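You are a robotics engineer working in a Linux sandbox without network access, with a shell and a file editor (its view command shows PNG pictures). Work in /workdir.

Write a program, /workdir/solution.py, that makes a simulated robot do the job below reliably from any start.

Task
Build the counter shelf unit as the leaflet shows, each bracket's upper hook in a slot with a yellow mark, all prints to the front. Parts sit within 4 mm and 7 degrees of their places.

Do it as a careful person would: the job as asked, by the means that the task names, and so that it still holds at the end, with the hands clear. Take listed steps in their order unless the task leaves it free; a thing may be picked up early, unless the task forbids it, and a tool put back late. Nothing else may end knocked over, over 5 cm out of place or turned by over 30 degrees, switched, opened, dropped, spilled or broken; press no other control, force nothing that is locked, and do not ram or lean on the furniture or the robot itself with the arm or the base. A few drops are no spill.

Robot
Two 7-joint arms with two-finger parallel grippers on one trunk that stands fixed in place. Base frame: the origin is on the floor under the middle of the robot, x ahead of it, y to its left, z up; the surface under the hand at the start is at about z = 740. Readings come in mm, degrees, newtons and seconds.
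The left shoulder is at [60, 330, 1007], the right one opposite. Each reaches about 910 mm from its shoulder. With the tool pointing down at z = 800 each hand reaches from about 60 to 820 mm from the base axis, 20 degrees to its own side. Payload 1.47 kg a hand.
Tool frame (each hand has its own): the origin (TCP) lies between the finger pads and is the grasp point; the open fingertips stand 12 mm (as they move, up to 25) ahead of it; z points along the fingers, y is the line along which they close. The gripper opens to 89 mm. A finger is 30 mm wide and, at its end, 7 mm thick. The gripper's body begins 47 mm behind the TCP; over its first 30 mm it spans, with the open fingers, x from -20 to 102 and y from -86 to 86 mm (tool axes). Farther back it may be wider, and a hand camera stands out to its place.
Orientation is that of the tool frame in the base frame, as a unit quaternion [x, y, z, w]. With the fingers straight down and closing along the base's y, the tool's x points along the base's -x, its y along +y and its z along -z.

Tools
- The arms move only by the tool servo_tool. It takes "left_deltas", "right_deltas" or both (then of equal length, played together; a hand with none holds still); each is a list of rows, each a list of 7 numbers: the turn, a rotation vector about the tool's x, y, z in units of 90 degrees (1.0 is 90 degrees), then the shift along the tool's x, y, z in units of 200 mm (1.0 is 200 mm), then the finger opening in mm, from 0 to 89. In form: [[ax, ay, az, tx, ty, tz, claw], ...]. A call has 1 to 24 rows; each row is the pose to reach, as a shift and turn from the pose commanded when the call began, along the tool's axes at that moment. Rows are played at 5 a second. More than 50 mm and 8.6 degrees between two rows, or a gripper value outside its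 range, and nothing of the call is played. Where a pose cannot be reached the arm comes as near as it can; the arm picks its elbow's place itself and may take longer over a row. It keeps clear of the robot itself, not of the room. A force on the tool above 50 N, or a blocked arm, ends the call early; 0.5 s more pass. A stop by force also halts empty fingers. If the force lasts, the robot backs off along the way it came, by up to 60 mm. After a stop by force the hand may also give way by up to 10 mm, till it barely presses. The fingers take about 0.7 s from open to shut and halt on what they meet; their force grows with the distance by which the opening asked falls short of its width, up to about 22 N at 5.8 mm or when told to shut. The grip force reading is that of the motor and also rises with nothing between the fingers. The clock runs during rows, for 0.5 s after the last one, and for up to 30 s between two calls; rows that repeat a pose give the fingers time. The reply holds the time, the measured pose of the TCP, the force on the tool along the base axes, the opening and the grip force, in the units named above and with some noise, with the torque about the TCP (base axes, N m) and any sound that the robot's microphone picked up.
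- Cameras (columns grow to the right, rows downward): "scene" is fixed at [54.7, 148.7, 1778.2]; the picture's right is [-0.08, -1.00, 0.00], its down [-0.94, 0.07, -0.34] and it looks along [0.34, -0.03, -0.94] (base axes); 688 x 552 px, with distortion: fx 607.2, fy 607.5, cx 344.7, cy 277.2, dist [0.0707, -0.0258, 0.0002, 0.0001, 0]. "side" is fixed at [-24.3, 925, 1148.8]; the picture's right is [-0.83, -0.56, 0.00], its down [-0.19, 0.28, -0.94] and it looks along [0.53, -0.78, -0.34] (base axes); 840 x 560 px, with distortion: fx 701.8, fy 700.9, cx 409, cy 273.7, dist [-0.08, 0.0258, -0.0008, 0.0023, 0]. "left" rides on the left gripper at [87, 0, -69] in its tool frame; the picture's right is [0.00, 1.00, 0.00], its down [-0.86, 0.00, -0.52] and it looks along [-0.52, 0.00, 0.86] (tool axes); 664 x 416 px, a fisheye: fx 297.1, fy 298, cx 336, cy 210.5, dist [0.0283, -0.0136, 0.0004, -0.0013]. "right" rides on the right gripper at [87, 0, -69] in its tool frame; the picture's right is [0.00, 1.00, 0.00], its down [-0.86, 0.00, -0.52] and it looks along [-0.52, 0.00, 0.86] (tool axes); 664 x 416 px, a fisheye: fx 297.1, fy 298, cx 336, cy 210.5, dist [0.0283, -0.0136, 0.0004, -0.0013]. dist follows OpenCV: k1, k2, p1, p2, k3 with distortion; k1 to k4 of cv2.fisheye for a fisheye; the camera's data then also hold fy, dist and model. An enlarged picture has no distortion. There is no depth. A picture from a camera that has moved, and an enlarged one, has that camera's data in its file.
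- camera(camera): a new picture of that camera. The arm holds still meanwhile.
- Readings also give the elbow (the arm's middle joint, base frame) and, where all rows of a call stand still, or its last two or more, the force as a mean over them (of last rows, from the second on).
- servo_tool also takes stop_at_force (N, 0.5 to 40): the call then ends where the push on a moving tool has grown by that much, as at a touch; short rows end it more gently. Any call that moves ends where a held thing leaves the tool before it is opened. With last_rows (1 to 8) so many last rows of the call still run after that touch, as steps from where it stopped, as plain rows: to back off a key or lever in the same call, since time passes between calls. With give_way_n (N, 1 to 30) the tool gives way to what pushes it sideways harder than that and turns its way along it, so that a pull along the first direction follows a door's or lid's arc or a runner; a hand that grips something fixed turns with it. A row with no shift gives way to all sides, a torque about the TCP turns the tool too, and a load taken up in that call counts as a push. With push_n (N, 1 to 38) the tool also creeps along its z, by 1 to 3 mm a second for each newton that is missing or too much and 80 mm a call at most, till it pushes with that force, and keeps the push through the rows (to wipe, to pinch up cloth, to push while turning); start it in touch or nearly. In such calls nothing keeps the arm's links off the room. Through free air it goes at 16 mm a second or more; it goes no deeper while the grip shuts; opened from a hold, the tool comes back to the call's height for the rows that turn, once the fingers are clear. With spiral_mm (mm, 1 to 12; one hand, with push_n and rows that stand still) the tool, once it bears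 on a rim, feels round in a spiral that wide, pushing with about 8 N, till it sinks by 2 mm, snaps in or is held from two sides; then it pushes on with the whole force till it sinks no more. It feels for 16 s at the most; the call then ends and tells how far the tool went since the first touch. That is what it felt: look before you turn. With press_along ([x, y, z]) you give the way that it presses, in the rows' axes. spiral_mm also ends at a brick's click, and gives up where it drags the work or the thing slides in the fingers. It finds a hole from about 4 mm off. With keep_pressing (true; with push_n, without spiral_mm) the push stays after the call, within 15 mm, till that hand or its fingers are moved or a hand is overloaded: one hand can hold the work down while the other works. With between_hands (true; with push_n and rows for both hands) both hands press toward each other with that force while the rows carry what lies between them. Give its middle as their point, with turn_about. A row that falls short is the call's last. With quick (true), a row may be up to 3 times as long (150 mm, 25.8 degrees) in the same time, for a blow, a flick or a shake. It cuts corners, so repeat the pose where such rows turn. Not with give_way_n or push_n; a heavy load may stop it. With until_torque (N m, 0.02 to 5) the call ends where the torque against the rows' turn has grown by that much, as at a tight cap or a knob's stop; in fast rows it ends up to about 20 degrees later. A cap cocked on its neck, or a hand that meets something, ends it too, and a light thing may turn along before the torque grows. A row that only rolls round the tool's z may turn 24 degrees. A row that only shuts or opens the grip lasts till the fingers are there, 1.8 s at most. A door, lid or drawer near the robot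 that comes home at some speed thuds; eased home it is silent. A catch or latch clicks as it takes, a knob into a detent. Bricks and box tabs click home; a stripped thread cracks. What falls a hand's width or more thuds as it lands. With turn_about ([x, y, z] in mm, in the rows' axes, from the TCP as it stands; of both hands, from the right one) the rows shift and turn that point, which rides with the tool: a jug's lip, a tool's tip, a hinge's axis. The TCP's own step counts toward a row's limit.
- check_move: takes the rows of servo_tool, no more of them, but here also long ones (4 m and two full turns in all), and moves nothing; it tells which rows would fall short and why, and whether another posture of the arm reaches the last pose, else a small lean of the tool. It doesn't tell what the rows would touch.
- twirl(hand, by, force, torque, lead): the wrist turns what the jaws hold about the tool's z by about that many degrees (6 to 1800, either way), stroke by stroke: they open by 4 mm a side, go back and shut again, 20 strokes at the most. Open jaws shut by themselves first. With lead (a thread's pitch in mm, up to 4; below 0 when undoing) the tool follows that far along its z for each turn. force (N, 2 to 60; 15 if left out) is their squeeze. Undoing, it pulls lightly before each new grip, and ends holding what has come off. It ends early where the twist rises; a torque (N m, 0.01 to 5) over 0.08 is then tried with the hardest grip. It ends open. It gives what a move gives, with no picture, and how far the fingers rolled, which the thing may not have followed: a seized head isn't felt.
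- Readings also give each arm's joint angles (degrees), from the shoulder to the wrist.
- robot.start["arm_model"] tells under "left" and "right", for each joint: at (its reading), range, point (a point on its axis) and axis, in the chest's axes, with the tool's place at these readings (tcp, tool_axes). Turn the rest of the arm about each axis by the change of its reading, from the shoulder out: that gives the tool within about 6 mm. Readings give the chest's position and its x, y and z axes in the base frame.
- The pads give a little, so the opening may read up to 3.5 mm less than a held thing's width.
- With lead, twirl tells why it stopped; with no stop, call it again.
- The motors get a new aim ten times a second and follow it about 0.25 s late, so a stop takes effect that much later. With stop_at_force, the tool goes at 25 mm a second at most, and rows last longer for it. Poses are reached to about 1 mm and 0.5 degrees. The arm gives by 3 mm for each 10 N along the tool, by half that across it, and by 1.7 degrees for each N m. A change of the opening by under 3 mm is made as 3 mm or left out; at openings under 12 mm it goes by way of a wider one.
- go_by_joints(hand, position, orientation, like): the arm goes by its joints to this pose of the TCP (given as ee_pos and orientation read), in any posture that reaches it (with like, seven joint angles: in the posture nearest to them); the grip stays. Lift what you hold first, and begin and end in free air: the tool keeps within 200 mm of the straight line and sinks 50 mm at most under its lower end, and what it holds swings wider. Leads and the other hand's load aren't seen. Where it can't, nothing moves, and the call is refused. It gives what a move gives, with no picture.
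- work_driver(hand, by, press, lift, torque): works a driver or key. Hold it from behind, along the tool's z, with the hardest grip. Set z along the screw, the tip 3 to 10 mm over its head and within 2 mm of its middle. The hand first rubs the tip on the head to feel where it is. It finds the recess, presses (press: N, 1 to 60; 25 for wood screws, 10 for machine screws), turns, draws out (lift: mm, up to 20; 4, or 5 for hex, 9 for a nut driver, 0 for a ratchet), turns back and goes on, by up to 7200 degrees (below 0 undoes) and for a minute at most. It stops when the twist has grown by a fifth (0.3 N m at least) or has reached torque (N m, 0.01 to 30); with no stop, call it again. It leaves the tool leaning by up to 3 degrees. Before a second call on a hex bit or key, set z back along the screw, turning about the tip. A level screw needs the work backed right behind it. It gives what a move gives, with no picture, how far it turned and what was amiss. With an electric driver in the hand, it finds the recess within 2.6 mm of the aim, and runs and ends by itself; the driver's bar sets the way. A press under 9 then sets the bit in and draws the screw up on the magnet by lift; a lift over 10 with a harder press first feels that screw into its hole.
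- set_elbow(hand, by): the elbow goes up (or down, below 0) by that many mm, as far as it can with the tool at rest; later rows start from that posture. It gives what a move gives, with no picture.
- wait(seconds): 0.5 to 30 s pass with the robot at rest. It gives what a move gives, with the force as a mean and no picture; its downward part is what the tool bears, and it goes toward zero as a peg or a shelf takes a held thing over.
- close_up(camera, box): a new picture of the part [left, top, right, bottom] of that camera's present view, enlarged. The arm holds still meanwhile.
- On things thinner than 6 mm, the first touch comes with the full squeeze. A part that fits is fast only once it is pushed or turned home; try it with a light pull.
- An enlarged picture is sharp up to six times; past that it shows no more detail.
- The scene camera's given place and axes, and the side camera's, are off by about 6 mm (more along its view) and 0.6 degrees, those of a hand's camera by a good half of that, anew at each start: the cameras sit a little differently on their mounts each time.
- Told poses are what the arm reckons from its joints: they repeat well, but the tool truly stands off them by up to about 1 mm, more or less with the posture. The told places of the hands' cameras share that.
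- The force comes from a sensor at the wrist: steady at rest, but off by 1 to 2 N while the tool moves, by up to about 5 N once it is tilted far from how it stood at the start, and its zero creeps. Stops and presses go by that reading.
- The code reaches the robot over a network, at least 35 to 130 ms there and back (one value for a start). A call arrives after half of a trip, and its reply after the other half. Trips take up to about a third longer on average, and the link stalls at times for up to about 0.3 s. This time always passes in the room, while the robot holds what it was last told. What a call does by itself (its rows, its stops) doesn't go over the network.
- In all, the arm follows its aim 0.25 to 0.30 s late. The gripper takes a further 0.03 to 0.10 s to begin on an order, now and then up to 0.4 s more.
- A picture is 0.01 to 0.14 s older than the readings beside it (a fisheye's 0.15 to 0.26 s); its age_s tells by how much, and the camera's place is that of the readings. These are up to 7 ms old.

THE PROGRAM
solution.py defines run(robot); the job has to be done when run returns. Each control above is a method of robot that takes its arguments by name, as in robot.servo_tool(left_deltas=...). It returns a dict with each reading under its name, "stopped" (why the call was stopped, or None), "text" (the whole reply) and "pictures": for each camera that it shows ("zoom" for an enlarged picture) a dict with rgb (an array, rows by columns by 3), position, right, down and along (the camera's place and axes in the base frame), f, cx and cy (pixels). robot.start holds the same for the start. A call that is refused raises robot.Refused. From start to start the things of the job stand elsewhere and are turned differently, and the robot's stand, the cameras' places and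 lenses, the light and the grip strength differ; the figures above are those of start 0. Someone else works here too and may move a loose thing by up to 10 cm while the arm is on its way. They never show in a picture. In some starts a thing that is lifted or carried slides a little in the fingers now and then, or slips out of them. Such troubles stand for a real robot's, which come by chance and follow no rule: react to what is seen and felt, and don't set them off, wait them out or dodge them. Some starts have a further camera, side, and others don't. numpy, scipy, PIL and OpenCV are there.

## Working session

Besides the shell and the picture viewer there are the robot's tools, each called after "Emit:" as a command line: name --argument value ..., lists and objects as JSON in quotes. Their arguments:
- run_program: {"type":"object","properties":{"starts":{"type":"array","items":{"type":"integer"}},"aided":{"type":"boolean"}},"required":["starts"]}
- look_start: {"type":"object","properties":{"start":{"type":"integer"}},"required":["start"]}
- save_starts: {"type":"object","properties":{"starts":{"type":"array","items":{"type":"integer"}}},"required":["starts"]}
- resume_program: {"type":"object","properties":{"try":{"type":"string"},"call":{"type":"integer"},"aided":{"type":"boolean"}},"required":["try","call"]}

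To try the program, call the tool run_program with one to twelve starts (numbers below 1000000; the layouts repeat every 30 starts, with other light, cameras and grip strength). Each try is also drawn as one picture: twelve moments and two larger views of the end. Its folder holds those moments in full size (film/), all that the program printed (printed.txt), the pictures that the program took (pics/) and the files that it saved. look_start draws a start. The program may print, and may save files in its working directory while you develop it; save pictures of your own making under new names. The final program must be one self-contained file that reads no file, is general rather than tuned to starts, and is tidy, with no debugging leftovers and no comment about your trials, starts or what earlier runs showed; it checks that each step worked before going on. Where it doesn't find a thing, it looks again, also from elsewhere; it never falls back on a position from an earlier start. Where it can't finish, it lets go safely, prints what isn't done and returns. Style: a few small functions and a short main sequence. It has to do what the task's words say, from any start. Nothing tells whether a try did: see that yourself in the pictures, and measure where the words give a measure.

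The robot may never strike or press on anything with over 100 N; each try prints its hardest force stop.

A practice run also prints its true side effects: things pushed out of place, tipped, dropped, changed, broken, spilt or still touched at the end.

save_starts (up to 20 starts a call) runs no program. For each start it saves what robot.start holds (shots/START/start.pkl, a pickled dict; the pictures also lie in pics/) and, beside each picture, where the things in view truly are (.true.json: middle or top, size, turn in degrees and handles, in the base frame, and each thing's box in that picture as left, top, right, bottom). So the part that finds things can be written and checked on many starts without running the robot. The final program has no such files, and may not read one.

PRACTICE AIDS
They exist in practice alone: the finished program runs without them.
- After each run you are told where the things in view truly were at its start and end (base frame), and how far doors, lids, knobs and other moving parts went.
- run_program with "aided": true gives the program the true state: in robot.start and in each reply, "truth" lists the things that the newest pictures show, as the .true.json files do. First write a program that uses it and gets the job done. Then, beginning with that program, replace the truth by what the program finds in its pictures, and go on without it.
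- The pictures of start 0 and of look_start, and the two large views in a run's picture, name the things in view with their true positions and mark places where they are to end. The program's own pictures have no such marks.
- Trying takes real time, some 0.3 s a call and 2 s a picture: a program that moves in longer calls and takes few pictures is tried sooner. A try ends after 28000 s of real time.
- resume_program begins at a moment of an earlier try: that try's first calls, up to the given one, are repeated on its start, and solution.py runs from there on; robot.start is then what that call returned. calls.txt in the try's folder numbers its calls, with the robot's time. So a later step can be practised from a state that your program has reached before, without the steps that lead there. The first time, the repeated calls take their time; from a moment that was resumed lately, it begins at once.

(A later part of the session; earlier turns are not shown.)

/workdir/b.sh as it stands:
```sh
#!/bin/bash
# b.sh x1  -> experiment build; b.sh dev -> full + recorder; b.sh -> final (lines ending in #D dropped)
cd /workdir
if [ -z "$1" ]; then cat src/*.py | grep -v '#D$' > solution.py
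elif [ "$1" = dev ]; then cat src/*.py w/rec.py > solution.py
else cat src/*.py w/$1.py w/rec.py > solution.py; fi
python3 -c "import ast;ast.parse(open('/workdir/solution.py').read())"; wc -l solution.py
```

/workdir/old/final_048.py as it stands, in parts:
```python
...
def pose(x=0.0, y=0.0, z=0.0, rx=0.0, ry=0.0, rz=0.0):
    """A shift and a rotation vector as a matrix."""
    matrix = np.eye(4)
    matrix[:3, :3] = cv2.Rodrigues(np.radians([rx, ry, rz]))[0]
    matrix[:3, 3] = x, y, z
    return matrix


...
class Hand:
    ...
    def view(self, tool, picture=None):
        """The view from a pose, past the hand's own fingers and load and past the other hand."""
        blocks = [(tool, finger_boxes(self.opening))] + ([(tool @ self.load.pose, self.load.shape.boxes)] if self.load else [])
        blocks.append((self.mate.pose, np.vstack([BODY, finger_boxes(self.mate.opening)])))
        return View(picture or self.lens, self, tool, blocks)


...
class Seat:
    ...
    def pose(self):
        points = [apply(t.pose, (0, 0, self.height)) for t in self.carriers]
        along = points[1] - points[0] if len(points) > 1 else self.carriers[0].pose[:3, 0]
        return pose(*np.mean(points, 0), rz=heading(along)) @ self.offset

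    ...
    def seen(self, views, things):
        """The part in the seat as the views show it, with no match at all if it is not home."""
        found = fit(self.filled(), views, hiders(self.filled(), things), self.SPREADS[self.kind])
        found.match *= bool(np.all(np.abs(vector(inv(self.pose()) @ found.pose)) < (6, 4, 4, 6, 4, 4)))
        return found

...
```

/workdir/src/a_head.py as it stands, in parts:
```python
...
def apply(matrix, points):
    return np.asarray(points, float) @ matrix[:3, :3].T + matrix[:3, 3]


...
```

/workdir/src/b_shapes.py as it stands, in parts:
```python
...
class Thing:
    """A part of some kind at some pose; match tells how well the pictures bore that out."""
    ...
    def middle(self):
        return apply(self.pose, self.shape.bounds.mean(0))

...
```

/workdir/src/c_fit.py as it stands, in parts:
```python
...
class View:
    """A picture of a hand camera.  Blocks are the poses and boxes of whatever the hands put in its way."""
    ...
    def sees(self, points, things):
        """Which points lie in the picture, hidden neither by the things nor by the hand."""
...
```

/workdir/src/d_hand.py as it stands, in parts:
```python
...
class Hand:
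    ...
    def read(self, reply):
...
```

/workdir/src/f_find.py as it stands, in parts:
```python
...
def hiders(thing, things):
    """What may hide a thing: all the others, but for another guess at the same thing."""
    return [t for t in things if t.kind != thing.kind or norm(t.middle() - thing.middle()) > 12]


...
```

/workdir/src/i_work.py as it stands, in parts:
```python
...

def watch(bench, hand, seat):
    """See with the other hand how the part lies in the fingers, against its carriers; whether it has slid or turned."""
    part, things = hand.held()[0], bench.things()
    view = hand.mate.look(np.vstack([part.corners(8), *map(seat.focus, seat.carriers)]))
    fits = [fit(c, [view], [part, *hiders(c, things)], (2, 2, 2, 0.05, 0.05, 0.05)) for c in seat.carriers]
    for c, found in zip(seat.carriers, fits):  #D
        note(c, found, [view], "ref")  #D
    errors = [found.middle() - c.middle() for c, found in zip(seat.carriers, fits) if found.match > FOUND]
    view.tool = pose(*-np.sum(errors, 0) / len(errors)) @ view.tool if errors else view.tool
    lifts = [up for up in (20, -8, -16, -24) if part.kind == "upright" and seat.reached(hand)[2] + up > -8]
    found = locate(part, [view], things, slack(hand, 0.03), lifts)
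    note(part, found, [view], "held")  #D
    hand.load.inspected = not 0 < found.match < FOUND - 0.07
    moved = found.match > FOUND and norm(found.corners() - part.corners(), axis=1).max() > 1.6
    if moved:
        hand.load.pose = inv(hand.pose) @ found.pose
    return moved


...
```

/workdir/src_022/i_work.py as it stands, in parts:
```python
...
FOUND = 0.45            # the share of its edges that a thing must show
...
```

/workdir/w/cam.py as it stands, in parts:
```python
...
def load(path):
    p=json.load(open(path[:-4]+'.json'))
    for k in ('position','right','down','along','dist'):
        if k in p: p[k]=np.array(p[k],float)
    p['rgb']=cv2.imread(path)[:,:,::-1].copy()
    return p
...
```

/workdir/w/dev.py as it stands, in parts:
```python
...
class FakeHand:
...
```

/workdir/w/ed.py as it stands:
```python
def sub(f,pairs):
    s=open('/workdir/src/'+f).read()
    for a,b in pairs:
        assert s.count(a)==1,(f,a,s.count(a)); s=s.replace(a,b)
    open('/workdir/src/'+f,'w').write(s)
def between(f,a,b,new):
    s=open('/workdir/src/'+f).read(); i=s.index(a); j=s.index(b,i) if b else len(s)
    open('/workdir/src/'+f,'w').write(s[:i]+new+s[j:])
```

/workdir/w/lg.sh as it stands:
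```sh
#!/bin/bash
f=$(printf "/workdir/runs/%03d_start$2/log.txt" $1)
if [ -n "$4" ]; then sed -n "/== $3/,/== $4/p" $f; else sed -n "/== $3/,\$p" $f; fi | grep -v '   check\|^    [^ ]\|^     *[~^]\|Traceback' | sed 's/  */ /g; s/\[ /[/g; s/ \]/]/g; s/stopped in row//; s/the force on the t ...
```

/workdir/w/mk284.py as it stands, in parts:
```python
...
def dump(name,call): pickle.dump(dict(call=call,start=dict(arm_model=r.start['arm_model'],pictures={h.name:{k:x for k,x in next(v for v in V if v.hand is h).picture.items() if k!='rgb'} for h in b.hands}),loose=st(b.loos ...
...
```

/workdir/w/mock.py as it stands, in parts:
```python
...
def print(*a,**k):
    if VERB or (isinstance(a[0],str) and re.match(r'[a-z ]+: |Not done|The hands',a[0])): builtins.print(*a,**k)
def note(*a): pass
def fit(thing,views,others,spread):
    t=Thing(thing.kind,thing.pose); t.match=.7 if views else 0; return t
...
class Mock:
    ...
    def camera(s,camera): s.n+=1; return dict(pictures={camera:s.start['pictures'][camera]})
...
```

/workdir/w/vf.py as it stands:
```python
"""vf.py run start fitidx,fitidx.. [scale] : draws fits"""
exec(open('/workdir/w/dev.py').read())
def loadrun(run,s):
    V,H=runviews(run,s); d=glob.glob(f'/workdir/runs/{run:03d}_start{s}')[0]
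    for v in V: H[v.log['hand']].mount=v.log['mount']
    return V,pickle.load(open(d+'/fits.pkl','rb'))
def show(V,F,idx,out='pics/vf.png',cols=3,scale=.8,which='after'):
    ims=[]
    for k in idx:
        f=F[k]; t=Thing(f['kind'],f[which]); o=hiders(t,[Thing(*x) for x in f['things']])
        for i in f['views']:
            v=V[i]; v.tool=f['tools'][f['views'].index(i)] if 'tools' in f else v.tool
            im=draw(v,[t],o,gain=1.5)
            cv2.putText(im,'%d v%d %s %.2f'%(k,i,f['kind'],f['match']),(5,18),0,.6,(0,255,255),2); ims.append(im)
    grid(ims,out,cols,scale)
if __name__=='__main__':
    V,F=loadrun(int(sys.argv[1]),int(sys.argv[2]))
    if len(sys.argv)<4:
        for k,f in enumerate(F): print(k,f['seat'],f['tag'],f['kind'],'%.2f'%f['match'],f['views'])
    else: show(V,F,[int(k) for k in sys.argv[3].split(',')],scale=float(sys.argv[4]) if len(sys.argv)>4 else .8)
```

```bash
cd /workdir && w/lg.sh 44 283 "lower shelf" "lower fence" | cut -c1-150 | sed -n 8,70p; w/lg.sh 43 271 "lower shelf" "lower fence" | cut -c1-150 | sed -n 8,60p
```

```text
 gripped 80.0 [-0.1 0.1 0.9] [-0.87 -0. 0.71 -0. 0.28 0.]
 fit upright 0.69 [0.31 0.13 -0.09 -0. 0.08 0.14] v [109, 110]
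 fit upright 0.73 [0.43 -0.55 -0.09 0.4 0.32 0.05] v [111, 112]
 fit ref upright 0.43 [-0.58 0.92 -1. 0.03 0.02 -0.] v [113]
 fit ref upright 0.60 [-1.6 4.63 -0.03 -0.01 -0. -0.] v [113]
 fit held shelf 0.54 [-0. 0.4 -0.45 -0.23 -0. 0.] v [113]
 at [-0.14 -0.09 14.98]
 fit ref upright 0.43 [-0.87 0.41 -0.89 0.02 0.01 -0.] v [114]
 fit ref upright 0.00 [0. 0. 0. 0. 0. 0.] v [114]
 fit held shelf 0.58 [-0. 2.8 -0.86 -0.28 -0. 0.] v [114]
 felt [0. 0. 15. 0.] at [-0.24 2.61 14.73] [0.4 0.2 -1.6]
 felt [0. -20. 38. 0.] at [0.03 -18.43 39.33] [0.2 0.6 -1.8]
 fit ref upright 0.43 [-0.62 0.88 -1. 0.03 0.02 -0.] v [115]
 fit ref upright 0.57 [-1.48 4.55 0.19 -0.01 -0. -0.] v [115]
 fit held shelf 0.55 [0. -2.28 -0.14 0.1 -0. 0.] v [115]
 at [0.24 -0.09 15.2]
 fit ref upright 0.44 [-0.87 0.44 -0.9 0.02 0.01 -0.] v [116]
 fit ref upright 0.00 [0. 0. 0. 0. 0. 0.] v [116]
 fit held shelf 0.58 [-0. 2.52 0.1 -0.07 -0. 0.] v [116]
 felt [0. -20. 38. 0.] at [0.64 -18.62 39.69] [0.5 0.6 -1.3]
 fit ref upright 0.43 [-0.64 0.88 -0.97 0.03 0.02 -0.] v [117]
 fit ref upright 0.59 [-1.63 4.52 -0.22 -0.01 -0. -0.] v [117]
 fit held shelf 0.54 [0. -2.39 0.08 -0.01 -0. 0.] v [117]
 at [0.22 0.36 14.85]
 fit ref upright 0.43 [-0.8 0.42 -0.88 0.02 0.01 -0.] v [118]
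 fit ref upright 0.00 [0. 0. 0. 0. 0. 0.] v [118]
 fit held shelf 0.57 [-0. 2.4 -0.17 -0.03 -0. 0.] v [118]
 felt [0. 0. 15. 0.] at [0.03 2.87 14.89] [0.6 0.2 -1.8]
 felt [0. -20. 38. 0.] at [-0.06 -18.15 39.29] [0.5 0.3 -1.5]
 fit ref upright 0.43 [-0.7 0.74 -0.96 0.03 0.02 -0.] v [119]
 fit ref upright 0.60 [-1.52 4.51 -0.04 -0.01 -0. -0.] v [119]
 fit held shelf 0.52 [0. -2.76 0.41 -0.01 -0. 0.] v [119]
 at [-0.01 0.91 14.39]
 fit ref upright 0.43 [-0.72 0.43 -0.91 0.01 0.01 -0.] v [120]
 fit ref upright 0.00 [0. 0. 0. 0. 0. 0.] v [120]
 fit held shelf 0.57 [-0. 2.1 -0.09 -0.06 -0. 0.] v [120]
 felt [0. 0. 15. 0.] at [-0.12 2.62 14.81] [0.1 0.5 -1.6]
 felt [0. -20. 38. 0.] at [-0.11 -18.3 39.21] [0.4 0.7 -1.5]
lower shelf: the lower shelf does not go in
 fit upright 0.68 [0.03 0.12 0.07 -0.02 -0.03 0.06] v [121, 122]
 fit upright 0.74 [-0.18 0.18 -0.07 0.03 0.01 -0.02] v [123, 124]
 fit ref upright 0.47 [-0.66 0.69 -1.04 0.02 0.02 -0.] v [125]
 fit ref upright 0.00 [0. 0. 0. -0. -0. -0.] v [125]
 fit held shelf 0.54 [0. -0.09 0.84 0.21 -0. 0.] v [125]
 at [-0.28 -0.81 15.21]
 fit ref upright 0.44 [-0.86 0.52 -0.99 0.02 0.02 -0.] v [126]
 fit ref upright 0.00 [0. 0. 0. -0. -0. -0.] v [126]
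 fit held shelf 0.53 [-0. 0.33 0.13 0.26 -0. 0.] v [126]
 [828] stop:  5 (left hand): F
 felt [0. 0. -4. 0.] at [0.07 0.91 -0.04] [-0.5 2.8 -2.3]
 fit ref upright 0.43 [-0.61 0.51 -1.06 0.01 0.01 -0.] v [127]
 fit ref upright 0.00 [0. 0. 0. -0. -0. -0.] v [127]
 fit held shelf 0.49 [-0. 0.51 0.42 0.2 -0. 0.] v [127]
 fit seated shelf 0.70 [0.91 -1.68 -1. 1.39 0.1 0.23] v [128, 129]
== lower fence call 843 t 1278.5 cpu 174
 gripped 80.0 [0.1 -0.1 0.4] [0.18 0. 0.51 0. -0.1 0.]
 fit upright 0.72 [-0.13 0.25 0.27 -0.08 -0.1 -0.04] v [111, 112]
 fit upright 0.71 [0.16 -0.24 -0.04 0.1 0.06 -0.2] v [113, 114]
 fit ref upright 0.57 [0.33 -3.37 -0.01 0.01 0. 0.] v [115]
 fit ref upright 0.62 [0.06 -1.11 -0.19 -0.04 -0.01 -0.] v [115]
 fit held shelf 0.52 [-0. 0.84 1.03 0.27 -0. -0.] v [115]
 at [0.52 0.14 14.39]
 fit ref upright 0.59 [0.33 -3.78 0.05 0. 0. 0.] v [116]
 fit ref upright 0.57 [0.24 -1.31 -0.15 -0.04 -0.01 -0.] v [116]
 fit held shelf 0.59 [-0. 1.2 2.16 0.15 -0. 0.] v [116]
 felt [0. -20. 38. 0.] at [0.56 -19.06 39.34] [-0.1 -0.4 -1.3]
 fit ref upright 0.44 [-0.11 1.45 0.1 -0. -0. 0.] v [117]
 fit ref upright 0.57 [0.24 -1.33 -0.17 -0.04 -0.01 -0.] v [117]
 fit held shelf 0.51 [0. -2.94 -0.23 0.2 -0. -0.] v [117]
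 at [-0.22 -0.29 15.31]
 fit ref upright 0.52 [0.14 -3.52 0.06 0. 0. -0.] v [118]
 fit ref upright 0.57 [0.32 -1.29 -0.14 -0.04 -0.01 -0.] v [118]
 fit held shelf 0.61 [-0. 3.07 0.43 -0.1 -0. 0.] v [118]
 felt [0. -20. 38. 0.] at [0.32 -17.62 39.35] [-0.1 -0.4 -0.9]
 fit ref upright 0.43 [-0.01 1.43 -0.04 -0. -0. 0.] v [119]
 fit ref upright 0.57 [0.2 -1.37 -0.2 -0.04 -0.01 -0.] v [119]
 fit held shelf 0.49 [0. -2.53 0.07 0.15 -0. -0.] v [119]
 at [-0.66 -0.14 15.87]
 fit ref upright 0.47 [-0.21 1.7 0.13 -0.01 -0. 0.] v [120]
 fit ref upright 0.59 [0.31 -1.33 0.12 -0.04 -0.01 -0.] v [120]
 fit held shelf 0.56 [-0. -0.37 -0.87 0.02 -0. -0.] v [120]
 [771] stop:  5 (left hand): F
 felt [0. 0. -4. 0.] at [-0.69 0.1 0.78] [-0.5 -0.1 -0.6]
 fit ref upright 0.59 [0.28 -3.43 0.06 -0. 0. 0.] v [121]
 fit ref upright 0.61 [0.26 -1.42 0.1 -0.04 -0.01 -0.] v [121]
 fit held shelf 0.64 [-0. 2.61 0.1 -0.17 -0. 0.] v [121]
 fit seated shelf 0.59 [-0.55 -0.39 -1.18 1.05 0.12 -0.12] v [122, 123]
== lower fence call 786 t 1170.6 cpu 171
```

```bash
cd /workdir && grep -n "^def fit" -A32 src/c_fit.py; sed -n 57,110p src/c_fit.py; cat w/rec.py | head -60; grep -n "def runviews" -A14 w/dev.py
```

```text
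153:def fit(thing, views, others, spread):
154-    """A copy of the thing, moved onto its edges in the views, with the share of them that were found."""
155-    spread = np.maximum(np.array(spread, float), 1e-3)
156-    found = Thing(thing.kind, thing.pose)
157-    for method, reach in ((search, spread), (search, spread), (settle, spread.clip(0, 0.5)), (settle, spread.clip(0, 0.5))):
158-        probes = [p for p in (Probe(view, found, others, reach) for view in views) if p.count >= 6]
159-        if not probes:
160-            return found
161-        weigh(probes, spread)
162-        step = method(probes, vector(inv(found.pose) @ thing.pose), spread)
163-        found.pose = found.pose @ pose(*step)
164-    found.match = float(sum(p.nearest(p.slopes @ step, 0.4)[1] @ p.share for p in probes))
165-    return found
166-
167-
168-def calibrate(hand, base, views, others):
169-    """Fit the seat of a hand's camera together with the pose of the base, which lies level on the table."""
170-    level = pose(*base.pose[:2, 3], TABLE, rz=heading(base.pose[:2, 0]))
171-    points, state = apply(inv(base.pose), base.corners()), np.zeros(12)
172-    spread = np.array([10, 10, 1, 0.1, 0.1, 3, 3.5, 3.5, 4, 0.35, 0.35, 0.35])
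173-
174-    def misfit(state):
175-        corners = apply(level @ pose(*state[:6]), points)
176-        errors = [(view.project(corners, state[6:]) - spot) / view.picture["f"] / 0.004 for view, spot in zip(views, spots)]
177-        return np.r_[np.ravel([e / np.sqrt(1 + norm(e) / 2) for e in errors]), state / spread]
178-
179-    base.pose = level
180-    for shift, turn, tries in ((12, 1.0, 3), (5, 0.7, 2), (2, 0.4, 1)):
181-        fits = [[fit(base, [view], others, (shift, shift, 0.4 * shift, 0.4, 0.4, turn)) for _ in range(tries)] for view in views]
182-        spots = [view.project(max(found, key=lambda t: t.match).corners()) for view, found in zip(views, fits)]
183-        state = least_squares(misfit, state).x
184-        base.pose, hand.mount = level @ pose(*state[:6]), state[6:]
class Probe:
    """The edges that a picture shows across the visible edges of a thing's model."""

    def __init__(self, view, thing, others, spread):
        ends = apply(thing.pose, thing.shape.edges)
        seen = view.sees(ends.mean(1), [thing, *others])
        span = np.diff(view.project(ends), axis=1)[:, 0]
        keep = np.flatnonzero(seen & (norm(span, axis=1) > 0.8))
        keep = keep[np.linspace(0, len(keep) - 1, min(len(keep), 500)).astype(int)]
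        self.view, self.count, self.points = view, len(keep), thing.shape.edges[keep].mean(1)
        self.normals = unit(span[keep]) @ [[0, 1], [-1, 0]]
        self.spots = view.project(apply(thing.pose, self.points))
        self.slopes = np.stack([self.moved(thing.pose @ pose(*step)) for step in np.eye(6) * 0.1], 1) * 10
        if self.count:
            self.scale = np.median(norm(self.slopes[:, :3], axis=1))
            self.reach = int(np.clip(2.8 * norm(self.slopes * spread, axis=1).max(), 8, 150))
            self.find_edges(span[keep])

    def moved(self, place):
        """How far each model point moves across its edge, in pixels."""
        return ((self.view.project(apply(place, self.points)) - self.spots) * self.normals).sum(1)

    def find_edges(self, span):
        steps = np.arange(-self.reach - 2, self.reach + 3)[:, None]
        lines = self.spots[:, None] + steps * self.normals[:, None]
        along = unit(span) * np.clip(norm(span, axis=1), 6, 16)[:, None]
        rgb = np.stack([self.view.sample(self.view.rgb, lines + k * along[:, None]) for k in np.linspace(-0.5, 0.5, 5)])
        change = rgb[:, :, 2:] - rgb[:, :, :-2]
        change = (norm(change.mean(0), axis=-1) - 0.5 * norm(change.std(0), axis=-1)).clip(0)
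        before, here, after = change[:, :-2], change[:, 1:-1], change[:, 2:]
        contrast = here / (rgb.mean((0, 3))[:, 2:-2] + 30)
        peak = (here > before) & (here >= after) & (contrast > 0.012)
        self.strength = np.where(peak, contrast / (contrast + 0.08), 0).astype(np.float32)
        self.offset = steps[2:-2, 0] + np.where(peak, (after - before) / (2 * (2 * here - before - after) + 1e-9), 0)

    def score(self, steps, slack):
        """For each of many small steps of the thing, how well its edges then lie on the picture's."""
        width = max(0.8, slack * self.scale)
        near = self.strength.copy()
        for k in range(1, min(int(2.5 * width) + 1, self.reach)):
            faded = self.strength * np.exp(-0.5 * (k / width) ** 2)
            near[:, k:] = np.maximum(near[:, k:], faded[:, :-k])
            near[:, :-k] = np.maximum(near[:, :-k], faded[:, k:])
        near -= 0.7 * cv2.blur(near, (int(10 * width) | 1, 1))
        columns = np.float32(self.slopes) @ np.float32(steps.T) + np.float32(self.reach)
        rows = np.repeat(np.arange(self.count, dtype=np.float32)[:, None], len(steps), 1)
        return np.float32(self.share) @ cv2.remap(near, columns, rows, cv2.INTER_NEAREST, None, cv2.BORDER_REPLICATE)

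    def nearest(self, expected, slack):
        """The offset of the edge that best answers each model point, and its weight."""
        width = max(0.9, slack * self.scale)
        merit = self.strength * np.exp(-0.5 * ((self.offset - expected[:, None]) / width) ** 2)
        best = np.arange(self.count), merit.argmax(1)
        return self.offset[best], merit[best]

# ---- dev recorder
import pickle as _pk, time as _tm, builtins as _bi, traceback as _tb
def print(*a,**k):
    with open('log.txt','a') as f: _bi.print(*a,**k,file=f)
np.set_printoptions(precision=2,suppress=True,linewidth=200)
_LOG=[]; _TRUTH=[None]; _TAG=['']; _FITS=[]; _B=[None]
_look0=Hand.look
def _look(self,at=None):
    v=_look0(self,at); v.index=len(_LOG)
    _LOG.append(dict(pic={k:x for k,x in v.picture.items() if k!='rgb'},hand=self.name,tool=v.tool,opening=self.opening,blocks=list(v.blocks),mload=(self.mate.load.kind,self.mate.pose@self.mate.load.pose) if self.mate.load else None,mount=self.mount.copy(),joints=self.joints,tag=_TAG[0],truth=_TRUTH[0],load=(self.load.kind,self.load.pose) if self.load else None,call=SPY.n))
    _pk.dump(_LOG,open('views.pkl','wb')); return v
Hand.look=_look
def note(thing,found,views,tag=''):
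    print('  fit',tag,thing.kind,'%.2f'%found.match,vector(inv(thing.pose)@found.pose),'v',[v.index for v in views])
    _FITS.append(dict(kind=thing.kind,before=thing.pose,after=found.pose,match=found.match,views=[v.index for v in views],tools=[v.tool for v in views],tag=tag,seat=_TAG[0],things=[(t.kind,t.pose) for t in _B[0].things() if t is not thing]))
    _pk.dump(_FITS,open('fits.pkl','wb'))
def begin(bench): _B[0]=bench; _TAG[0]='survey'
def mark(bench,seat):
    _TAG[0]=seat.name
    if seat.name=='left upright': print([(t.kind[:3],round(t.match,2)) for t in bench.things()],[h.mount for h in bench.hands])
    print('==',seat.name,'call',SPY.n,'t',SPY.time,'cpu %.0f'%_tm.process_time())
    st=lambda L:[(t.kind,t.pose,t.inspected,t.marks) for t in L]
    _pk.dump(dict(call=SPY.n,start=dict(arm_model=SPY.start['arm_model'],pictures={h.name:{k:x for k,x in h.lens.items() if k!='rgb'} for h in bench.hands}),loose=st(bench.loose),built=st(bench.built),fixed=st(bench.fixed),area=bench.area,hands=[(h.mount,h.claw) for h in bench.hands]),open('state_%s.pkl'%seat.name.replace(' ','_'),'wb'))
class _Spy:
    def __init__(s,r): s.r=r; s.start=r.start; s.Refused=r.Refused; s.n=0; s.time=0
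    def __getattr__(s,k):
        f=getattr(s.r,k)
        def g(**kw):
            r=f(**kw); s.n+=1; s.kw=kw; s.time=r.get('time',s.time); s.last=r
            if r.get('truth'): _TRUTH[0]=r['truth']
            if r.get('stopped'): print('   [%d] stop: %s'%(s.n,r['stopped'][:80]))
            return r
        return g
_run0=run
def run(robot):
    global SPY
    SPY=_Spy(robot); t=_tm.time(); c=_tm.process_time()
    _pk.dump(robot.start.get('truth'),open('truth.pkl','wb'))
    try: _run0(SPY)
    except Exception as e: print(_tb.format_exc()[-900:]); _bi.print('EXC',_TAG[0],repr(e)[:150])
    finally: print('calls',SPY.n,'sim',SPY.time,'real %.0f cpu %.0f'%(_tm.time()-t,_tm.process_time()-c))
cv2.setNumThreads(1)
try:
    import ctypes as _ct
        _d=_ct.CDLL(_l)
        for _n in ('openblas_set_num_threads','scipy_openblas_set_num_threads64_','scipy_openblas_set_num_threads','openblas_set_num_threads64_'):
            if hasattr(_d,_n): getattr(_d,_n)(1)
except Exception: pass
30:def runviews(run,start=None,use='tcp'):
31-    d=glob.glob(f'/workdir/runs/{run:03d}_start{"*" if start is None else start}')[0]
32-    L=pickle.load(open(d+'/views.pkl','rb')); files=[f for f in sorted(glob.glob(d+'/pics/*.png'),key=lambda f:int(f.split('/')[-1].split('_')[0])) if not f.split('/')[-1].startswith('000_')]
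33-    H={'left':FakeHand(),'right':FakeHand()}; out=[]
34-    for l,f in list(zip(L,files))[:globals().get("NMAX")]:
35-        p=dict(l['pic']); p['rgb']=cv2.imread(f)[:,:,::-1].copy(); H[l['hand']].name=l['hand']
36-        v=View(p,H[l['hand']],l['tool'],l.get('blocks') or [(l['tool'],finger_boxes(l['opening']))]); v.log=l; v.tag=l['tag']; v.file=f
37-        if use=='cam': v.tool=toldframe(p)@inv(CAMERA)
38-        out.append(v)
39-    return out,H
```

```bash
cd /workdir && cat > /tmp/refs.py <<'EOF'
__name__='x'; exec(open('/workdir/w/vf.py').read()); import glob
out=[]
for d in sorted(glob.glob('/workdir/runs/04[0234]_start*')):
    L=pickle.load(open(d+'/views.pkl','rb')); F=pickle.load(open(d+'/fits.pkl','rb'))
    for k,f in enumerate(F):
        if f['tag']!='held' or f['kind'] not in('shelf','panel','header'): continue
        l=L[f['views'][0]]; p=dict(l['pic']); 
        refs=F[k-2:k]
        h,w=int(2*p['cy']),int(2*p['cx'])
        out.append((d.split('/')[-1],f['seat'],f['views'][0],l,refs,f))
print(len(out))
import struct
rows=[]; files={}
for d,seat,i,l,refs,f in out:
    if d not in files: files[d]=[x for x in sorted(glob.glob(f'/workdir/runs/{d}/pics/*.png'),key=lambda f:int(f.split('/')[-1].split('_')[0])) if not x.split('/')[-1].startswith('000_')]
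    w,h=struct.unpack('>II',open(files[d][i],'rb').read(24)[16:24]); p=dict(l['pic']); p['rgb']=np.zeros((h,w,0))
    v=View(p,FakeHand(l['mount']),l['tool'],l['blocks']); part=Thing(f['kind'],f['before']); r=[]
    for g in refs:
        c=Thing(g['kind'],g['before']); others=[part,*hiders(c,[Thing(*x) for x in g['things']])]
        n=v.sees(apply(c.pose,c.shape.edges.mean(1)),[c,*others]).sum()
        r.append((n,g['match'],Thing(c.kind,g['after']).middle()-c.middle(),norm(c.middle()-v.camera()[:3,3])))
    rows.append((d,seat,i,l['tool'],r))
pickle.dump(rows,open('/tmp/refs.pkl','wb'))
EOF
OMP_NUM_THREADS=1 python3 /tmp/refs.py; cat > /tmp/refs2.py <<'EOF'
import pickle,numpy as np,collections
from numpy.linalg import norm
np.set_printoptions(precision=2,suppress=True,linewidth=200)
rows=pickle.load(open('/tmp/refs.pkl','rb'))
def est(r,p):
    g=[(n**p,e) for n,m,e,_ in r if m>0.42]
    return sum(w*e for w,e in g)/sum(w for w,e in g) if g else np.zeros(3)
for kind in('shelf','panel','header'):
    R=[r for r in rows if r[1].endswith(kind)]
    N=np.array([[x[0],x[1],norm(x[2])] for r in R for x in r[4] if x[1]>0.42])
    print(kind,'by count:',[(a,b,int(((N[:,0]>=a)&(N[:,0]<b)).sum()),np.percentile(N[(N[:,0]>=a)&(N[:,0]<b),2],[50,90,100]).round(1).tolist()) for a,b in((0,30),(30,60),(60,120),(120,240),(240,9999)) if ((N[:,0]>=a)&(N[:,0]<b)).any()])
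    for p in(0,1,2,4):
        D=np.array([norm(est(a[4],p)-est(b[4],p)) for a,b in zip(R,R[1:]) if a[:2]==b[:2] and norm((a[3]-b[3])[:3,3])<1])
        print('  p',p,len(D),np.percentile(D,[50,90,97,100]),(D>1.2).sum())
EOF
python3 /tmp/refs2.py
```

```text
689
shelf by count: [(0, 30, 5, [1.0, 1.9, 1.9]), (30, 60, 5, [1.1, 2.0, 2.3]), (60, 120, 27, [1.3, 4.8, 4.9]), (120, 240, 24, [1.0, 3.4, 3.8]), (240, 9999, 298, [1.0, 1.6, 2.3])]
  p 0 196 [0.29 1.09 2.36 2.63] 15
  p 1 196 [0.25 0.64 0.93 1.57] 5
  p 2 196 [0.23 0.55 0.76 1.34] 1
  p 4 196 [0.22 0.49 0.63 1.34] 1
panel by count: [(240, 9999, 550, [1.3, 2.2, 3.7])]
  p 0 187 [0.24 0.58 0.8  1.31] 3
  p 1 187 [0.25 0.6  0.79 1.3 ] 2
  p 2 187 [0.26 0.66 0.84 1.3 ] 1
  p 4 187 [0.26 0.78 1.02 1.3 ] 1
header by count: [(30, 60, 2, [1.1, 1.3, 1.3]), (60, 120, 146, [0.9, 1.7, 2.5]), (120, 240, 36, [1.1, 1.8, 2.1]), (240, 9999, 76, [0.8, 1.5, 2.8])]
  p 0 88 [0.15 0.34 0.6  0.87] 0
  p 1 88 [0.15 0.32 0.57 0.84] 0
  p 2 88 [0.14 0.32 0.57 0.84] 0
  p 4 88 [0.15 0.32 0.57 0.84] 0
```

```bash
cd /workdir && grep -n "^def hiders" -A8 src/*.py; grep -n "^def rivals" -A8 src/*.py; for r in 040 042 043 044; do cat runs/${r}_start*/log.txt; done | grep -E "^[a-z ]+: " | grep -v "^ " | sed -E 's/^(lower|upper|left|right|bottom) //; s/^(left|right) //' | sort | uniq -c | sort -rn; cat runs/04[58]_start*/printed.txt | sort | uniq -c | sort -rn; grep -l "did not get round the shelf" runs/04*/log.txt
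```

```text
src/f_find.py:108:def hiders(thing, things):
src/f_find.py-109-    """What may hide a thing: all the others, but for another guess at the same thing."""
src/f_find.py-110-    return [t for t in things if t.kind != thing.kind or norm(t.middle() - thing.middle()) > 12]
src/f_find.py-111-
src/f_find.py-112-
src/f_find.py-113-def at_rest(thing):
src/f_find.py-114-    """Whether a thing stands or lies on the table in one of its usual ways."""
src/f_find.py-115-    return any(norm(thing.pose[2, :3] - stance[2, :3]) < 0.13 and abs(thing.pose[2, 3] - TABLE - stance[2, 3]) < 6
src/f_find.py-116-               for *_, stance in STANCES.get(thing.kind, ()))
src/f_find.py:145:def rivals(a, b):
src/f_find.py-146-    """Whether two things cannot both be there."""
src/f_find.py-147-    return overlap(a, b) and (a.kind == b.kind or at_rest(a) and at_rest(b) and (a.kind in RACKS) == (b.kind in RACKS))
src/f_find.py-148-
src/f_find.py-149-
src/f_find.py-150-def best_apart(found, count, known):
src/f_find.py-151-    """Of things with their merits, the best few that are good enough and lie clear of each other and of those known."""
src/f_find.py-152-    chosen = []
src/f_find.py-153-    for merit, thing in sorted(found, key=lambda f: -f[0]):
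     12 fence: the fence is not where it was
     11 bracket: the place of the lower right bracket is out of reach
      8 divider: no divider is within reach
      6 shelf: the shelf slipped from the fingers
      6 fence: the fence slipped from the fingers
      5 upright: the upright slipped from the fingers
      4 bracket: the bracket slipped from the fingers
      3 divider: the divider slipped from the fingers
      2 shelf: the shelf is not where it was
      2 divider: the divider is not between the fingers
      1 upright: the right upright does not go in
      1 upright: the left upright does not go in
      1 shelf: the lower shelf does not go in
      1 shelf: the fingers did not get round the shelf
      1 shelf: the arm cannot get there
      1 panel: the panel slipped from the fingers
      1 panel: the panel did not come free
      1 header: the header slipped from the fingers
      1 fence: the fingers did not get round the fence
      1 fence: the fence is not between the fingers
      1 bracket: the lower right bracket is not in its place
     21 The shelf unit is built.
     11 header: no header is within reach
      3 lower shelf: the lower shelf does not go in
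      2 lower shelf: the fingers did not get round the shelf
      1 upper shelf: the arm cannot get there
      1 upper right bracket: the bracket slipped from the fingers
      1 right upright: the upright slipped from the fingers
      1 lower shelf: the shelf slipped from the fingers
      1 lower shelf: the shelf is not where it was
      1 lower right bracket: the bracket slipped from the fingers
      1 lower panel: the panel has slid too far in the fingers
      1 header: the header slipped from the fingers
      1 bottom fence: the fence slipped from the fingers
      1 Not done, as the header could not be set. Still to be set: 1 x header.
runs/042_start254/log.txt
```

```bash
cd /workdir && grep -n -B8 -A12 "did not get round the shelf" runs/042_start254/log.txt | cut -c1-160; grep -l "fence is not where it was" runs/04*/log.txt; grep -c "fence is not where it was" runs/04[0234]*/log.txt | grep -v ":0"; grep -c "out of reach" runs/04[0234]*/log.txt | grep -v ":0"; grep -h -B6 -A3 "arm cannot get there" runs/04[0234]*/log.txt | cut -c1-170; grep -n "cannot get there" -B14 -A3 src/d_hand.py; grep -h "gripped 80\|gripped 79" runs/04[234]*/log.txt | wc -l;  grep -h -B1 "gripped 80\|gripped 79" runs/04[234]*/log.txt | grep -c stop
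```

```text
173- plan left 33.2 [   0.    -15.     31.    127.28 -127.28   -0.  ] 89 0.0
174-  inspect shelf [(0.72, 0.0), (0.52, 0.0)]
175-  fit  shelf 0.72 [ 0.01 -0.03  0.04 -0.07 -0.02 -0.  ] v [107, 108]
176- plan left 33.1 [   0.    -15.     31.    127.28 -127.28   -0.  ] 89 0.0
177-   short left [-20.  15.   1.   0.   0.   0.] [155.9, -0.9, -160.3, 138.8, -0.6, 40.6, 176.2]
178-   short left [-20.  15.   1.   0.   0.   0.] [155.9, -1.0, -160.4, 138.8, -0.6, 40.6, 176.2]
179-  fit  shelf 0.74 [-0.11  0.02 -0.87 -0.22 -0.01 -0.01] v [109, 110]
180-  fit  shelf 0.71 [ 0.04 -0.35  0.48  0.14 -0.05 -0.04] v [111]
181:lower shelf: the fingers did not get round the shelf
182-   short left [-7.  6. -5.  1.  1. -0.] [109.7, 6.5, -153.3, 88.2, 2.1, 91.6, -3.4]
183-  unwind left [109.1, 4.8, -153.3, 87.2, 2.5, 91.6, -4.3] [ 15.  -7. -52.  87.  -6.  92.   2.]
184- plan left 36.1 [   0.    -15.     31.    127.28 -127.28   -0.  ] 89 0.0
185-  inspect shelf [(0.72, 0.0), (0.46, 0.0)]
186-  fit  shelf 0.72 [ 0.01 -0.    0.05 -0.01 -0.04  0.01] v [112, 113]
187- plan left 35.9 [   0.    -15.     31.    127.28 -127.28   -0.  ] 89 0.0
188-  fit  shelf 0.75 [-0.21  0.11 -0.94 -0.2   0.06  0.16] v [114, 115]
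189-  fit  shelf 0.71 [-0.17  0.03  0.39  0.21 -0.02 -0.  ] v [116]
190-  gripped 80.1 [-1.1 -0.2  3.3] [ 0.11  0.    1.14 -0.    0.32  0.  ]
191-   check left hand would fall short: row 17, 18 (row 17: the arm is stretched; short by 29.0 mm and 503.0 degrees; another posture of the arm reaches the la
192-  fit  upright 0.64 [ 0.49  0.24 -0.26  0.    0.12 -0.16] v [117, 118]
193-  fit  upright 0.73 [ 0.46 -0.61 -0.01  0.29  0.24 -0.43] v [119, 120]
runs/042_start251/log.txt
runs/042_start256/log.txt
runs/043_start268/log.txt
runs/042_start251/log.txt:1
runs/042_start256/log.txt:1
runs/043_start268/log.txt:10
runs/040_start240/log.txt:11
   short left [-147.   65. -146.   30.   -0.  173.] [-23.1, -92.0, 7.8, 160.8, 11.7, 101.7, 160.6]
   short left [ 1. 39.  0. -0. -0. -0.] [-19.1, -92.0, 7.8, 160.9, 11.1, 101.5, 164.4]
   short left [ 0. 37.  0. -0. -0. -0.] [-19.1, -92.1, 8.3, 160.8, 11.6, 101.5, 164.6]
   short left [ -0. -50.   1.  -0.   0.  18.] [-26.9, -93.0, 9.7, 160.6, 14.3, 103.0, 140.3]
   short left [ -0. -50.   1.  -0.   0.  18.] [-26.9, -93.0, 9.7, 160.6, 14.3, 103.0, 140.3]
  fit  shelf 0.58 [-0.43 -0.21 -0.66 -0.13  0.13  0.11] v [174, 175]
upper shelf: the arm cannot get there
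 plan left 33.8 [   0.    -12.4    33.37  122.05 -122.05   10.68] 89 0.0
  fit  shelf 0.67 [ 0.8  -0.05 -0.25 -0.07  0.05  0.05] v [176, 177]
  fit  shelf 0.68 [ 0.51 -0.06  0.03  0.06 -0.02 -0.05] v [178]
132-
133-    def close_in(self, goal, point=(0, 0, 0), tolerance=0.3):
134-        """Correct the pose until a point in the tool's frame is where the goal puts it."""
135-        for attempt in range(7):
136-            off = apply(goal, point) - apply(self.pose, point)
137-            if attempt < 2 and norm(vector(inv(goal) @ self.pose)[3:]) > 0.4:
138-                self.move(goal, 5, stop_at_force=15)
139-            elif norm(off) > tolerance:
140-                self.shift(off, 5, stop_at_force=15)
141-            else:
142-                break
143-            if self.stopped:
144-                raise Trouble("the hand has met something")
145-        if norm(apply(goal, point) - apply(self.pose, point)) > 3:
146:            raise Trouble("the arm cannot get there")
147-
148-    def held(self):
149-        """What the hand holds, in the base frame."""
69
0
```

```bash
cd /workdir && cat > /tmp/e2.py <<'EOF'
exec(open('/workdir/w/ed.py').read())
sub('i_work.py', [('''def watch(bench, hand, seat):
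''','''def view_error(view, landmarks, things):
    """How far off a view shows things whose places are known.  Those count most of which most is to be seen."""
    errors, weights = [], []
    for known in landmarks:
        found = fit(known, [view], hiders(known, things), (2, 2, 2, 0.05, 0.05, 0.05))
        note(known, found, [view], "ref")  #D
        errors.append(found.middle() - known.middle())
        weights.append((found.match > FOUND) * view.sees(apply(known.pose, known.shape.edges.mean(1)), things).sum() ** 2)
    return np.dot(weights, errors) / max(sum(weights), 1)


def watch(bench, hand, seat):
'''),
('''    fits = [fit(c, [view], [part, *hiders(c, things)], (2, 2, 2, 0.05, 0.05, 0.05)) for c in seat.carriers]
    for c, found in zip(seat.carriers, fits):  #D
        note(c, found, [view], "ref")  #D
    errors = [found.middle() - c.middle() for c, found in zip(seat.carriers, fits) if found.match > FOUND]
    view.tool = pose(*-np.sum(errors, 0) / len(errors)) @ view.tool if errors else view.tool
''','''    view.tool = pose(*-view_error(view, seat.carriers, [part, *things])) @ view.tool
''')])
EOF
python3 /tmp/e2.py && ./b.sh dev && grep -n "def view_error" -A28 src/i_work.py && (OMP_NUM_THREADS=1 timeout 550 python3 w/mock.py 7 | tail -2); cp -r src old/src_049
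```

```text
2156 solution.py
158:def view_error(view, landmarks, things):
159-    """How far off a view shows things whose places are known.  Those count most of which most is to be seen."""
160-    errors, weights = [], []
161-    for known in landmarks:
162-        found = fit(known, [view], hiders(known, things), (2, 2, 2, 0.05, 0.05, 0.05))
163-        note(known, found, [view], "ref")  #D
164-        errors.append(found.middle() - known.middle())
165-        weights.append((found.match > FOUND) * view.sees(apply(known.pose, known.shape.edges.mean(1)), things).sum() ** 2)
166-    return np.dot(weights, errors) / max(sum(weights), 1)
167-
168-
169-def watch(bench, hand, seat):
170-    """See with the other hand how the part lies in the fingers, against its carriers; whether it has slid or turned."""
171-    part, things = hand.held()[0], bench.things()
172-    view = hand.mate.look(np.vstack([part.corners(8), *map(seat.focus, seat.carriers)]))
173-    view.tool = pose(*-view_error(view, seat.carriers, [part, *things])) @ view.tool
174-    lifts = [up for up in (20, -8, -16, -24) if part.kind == "upright" and seat.reached(hand)[2] + up > -8]
175-    found = locate(part, [view], things, slack(hand, 0.03), lifts)
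176-    note(part, found, [view], "held")  #D
177-    hand.load.inspected = not 0 < found.match < FOUND - 0.07
178-    moved = found.match > FOUND and norm(found.corners() - part.corners(), axis=1).max() > 1.6
179-    if moved:
180-        hand.load.pose = inv(hand.pose) @ found.pose
181-    return moved
182-
183-
184-def ready(bench, hand, seat):
185-    """Whether the hand holds its part firmly, in a known way, and so that it can set it."""
186-    cost, _ = setting_cost(hand, seat, hand.load.pose, hand.grasp.claw, bench.relief())
7 5  uR uR uL uL fL fL pL pL pL pL bR bR bR bR sL sL sL fL fL dR dR dL dL bR bR bL bL sL fL fL dL dL dL dL hL hL calls 1044 rows 4472 strain 0.99 187s
```

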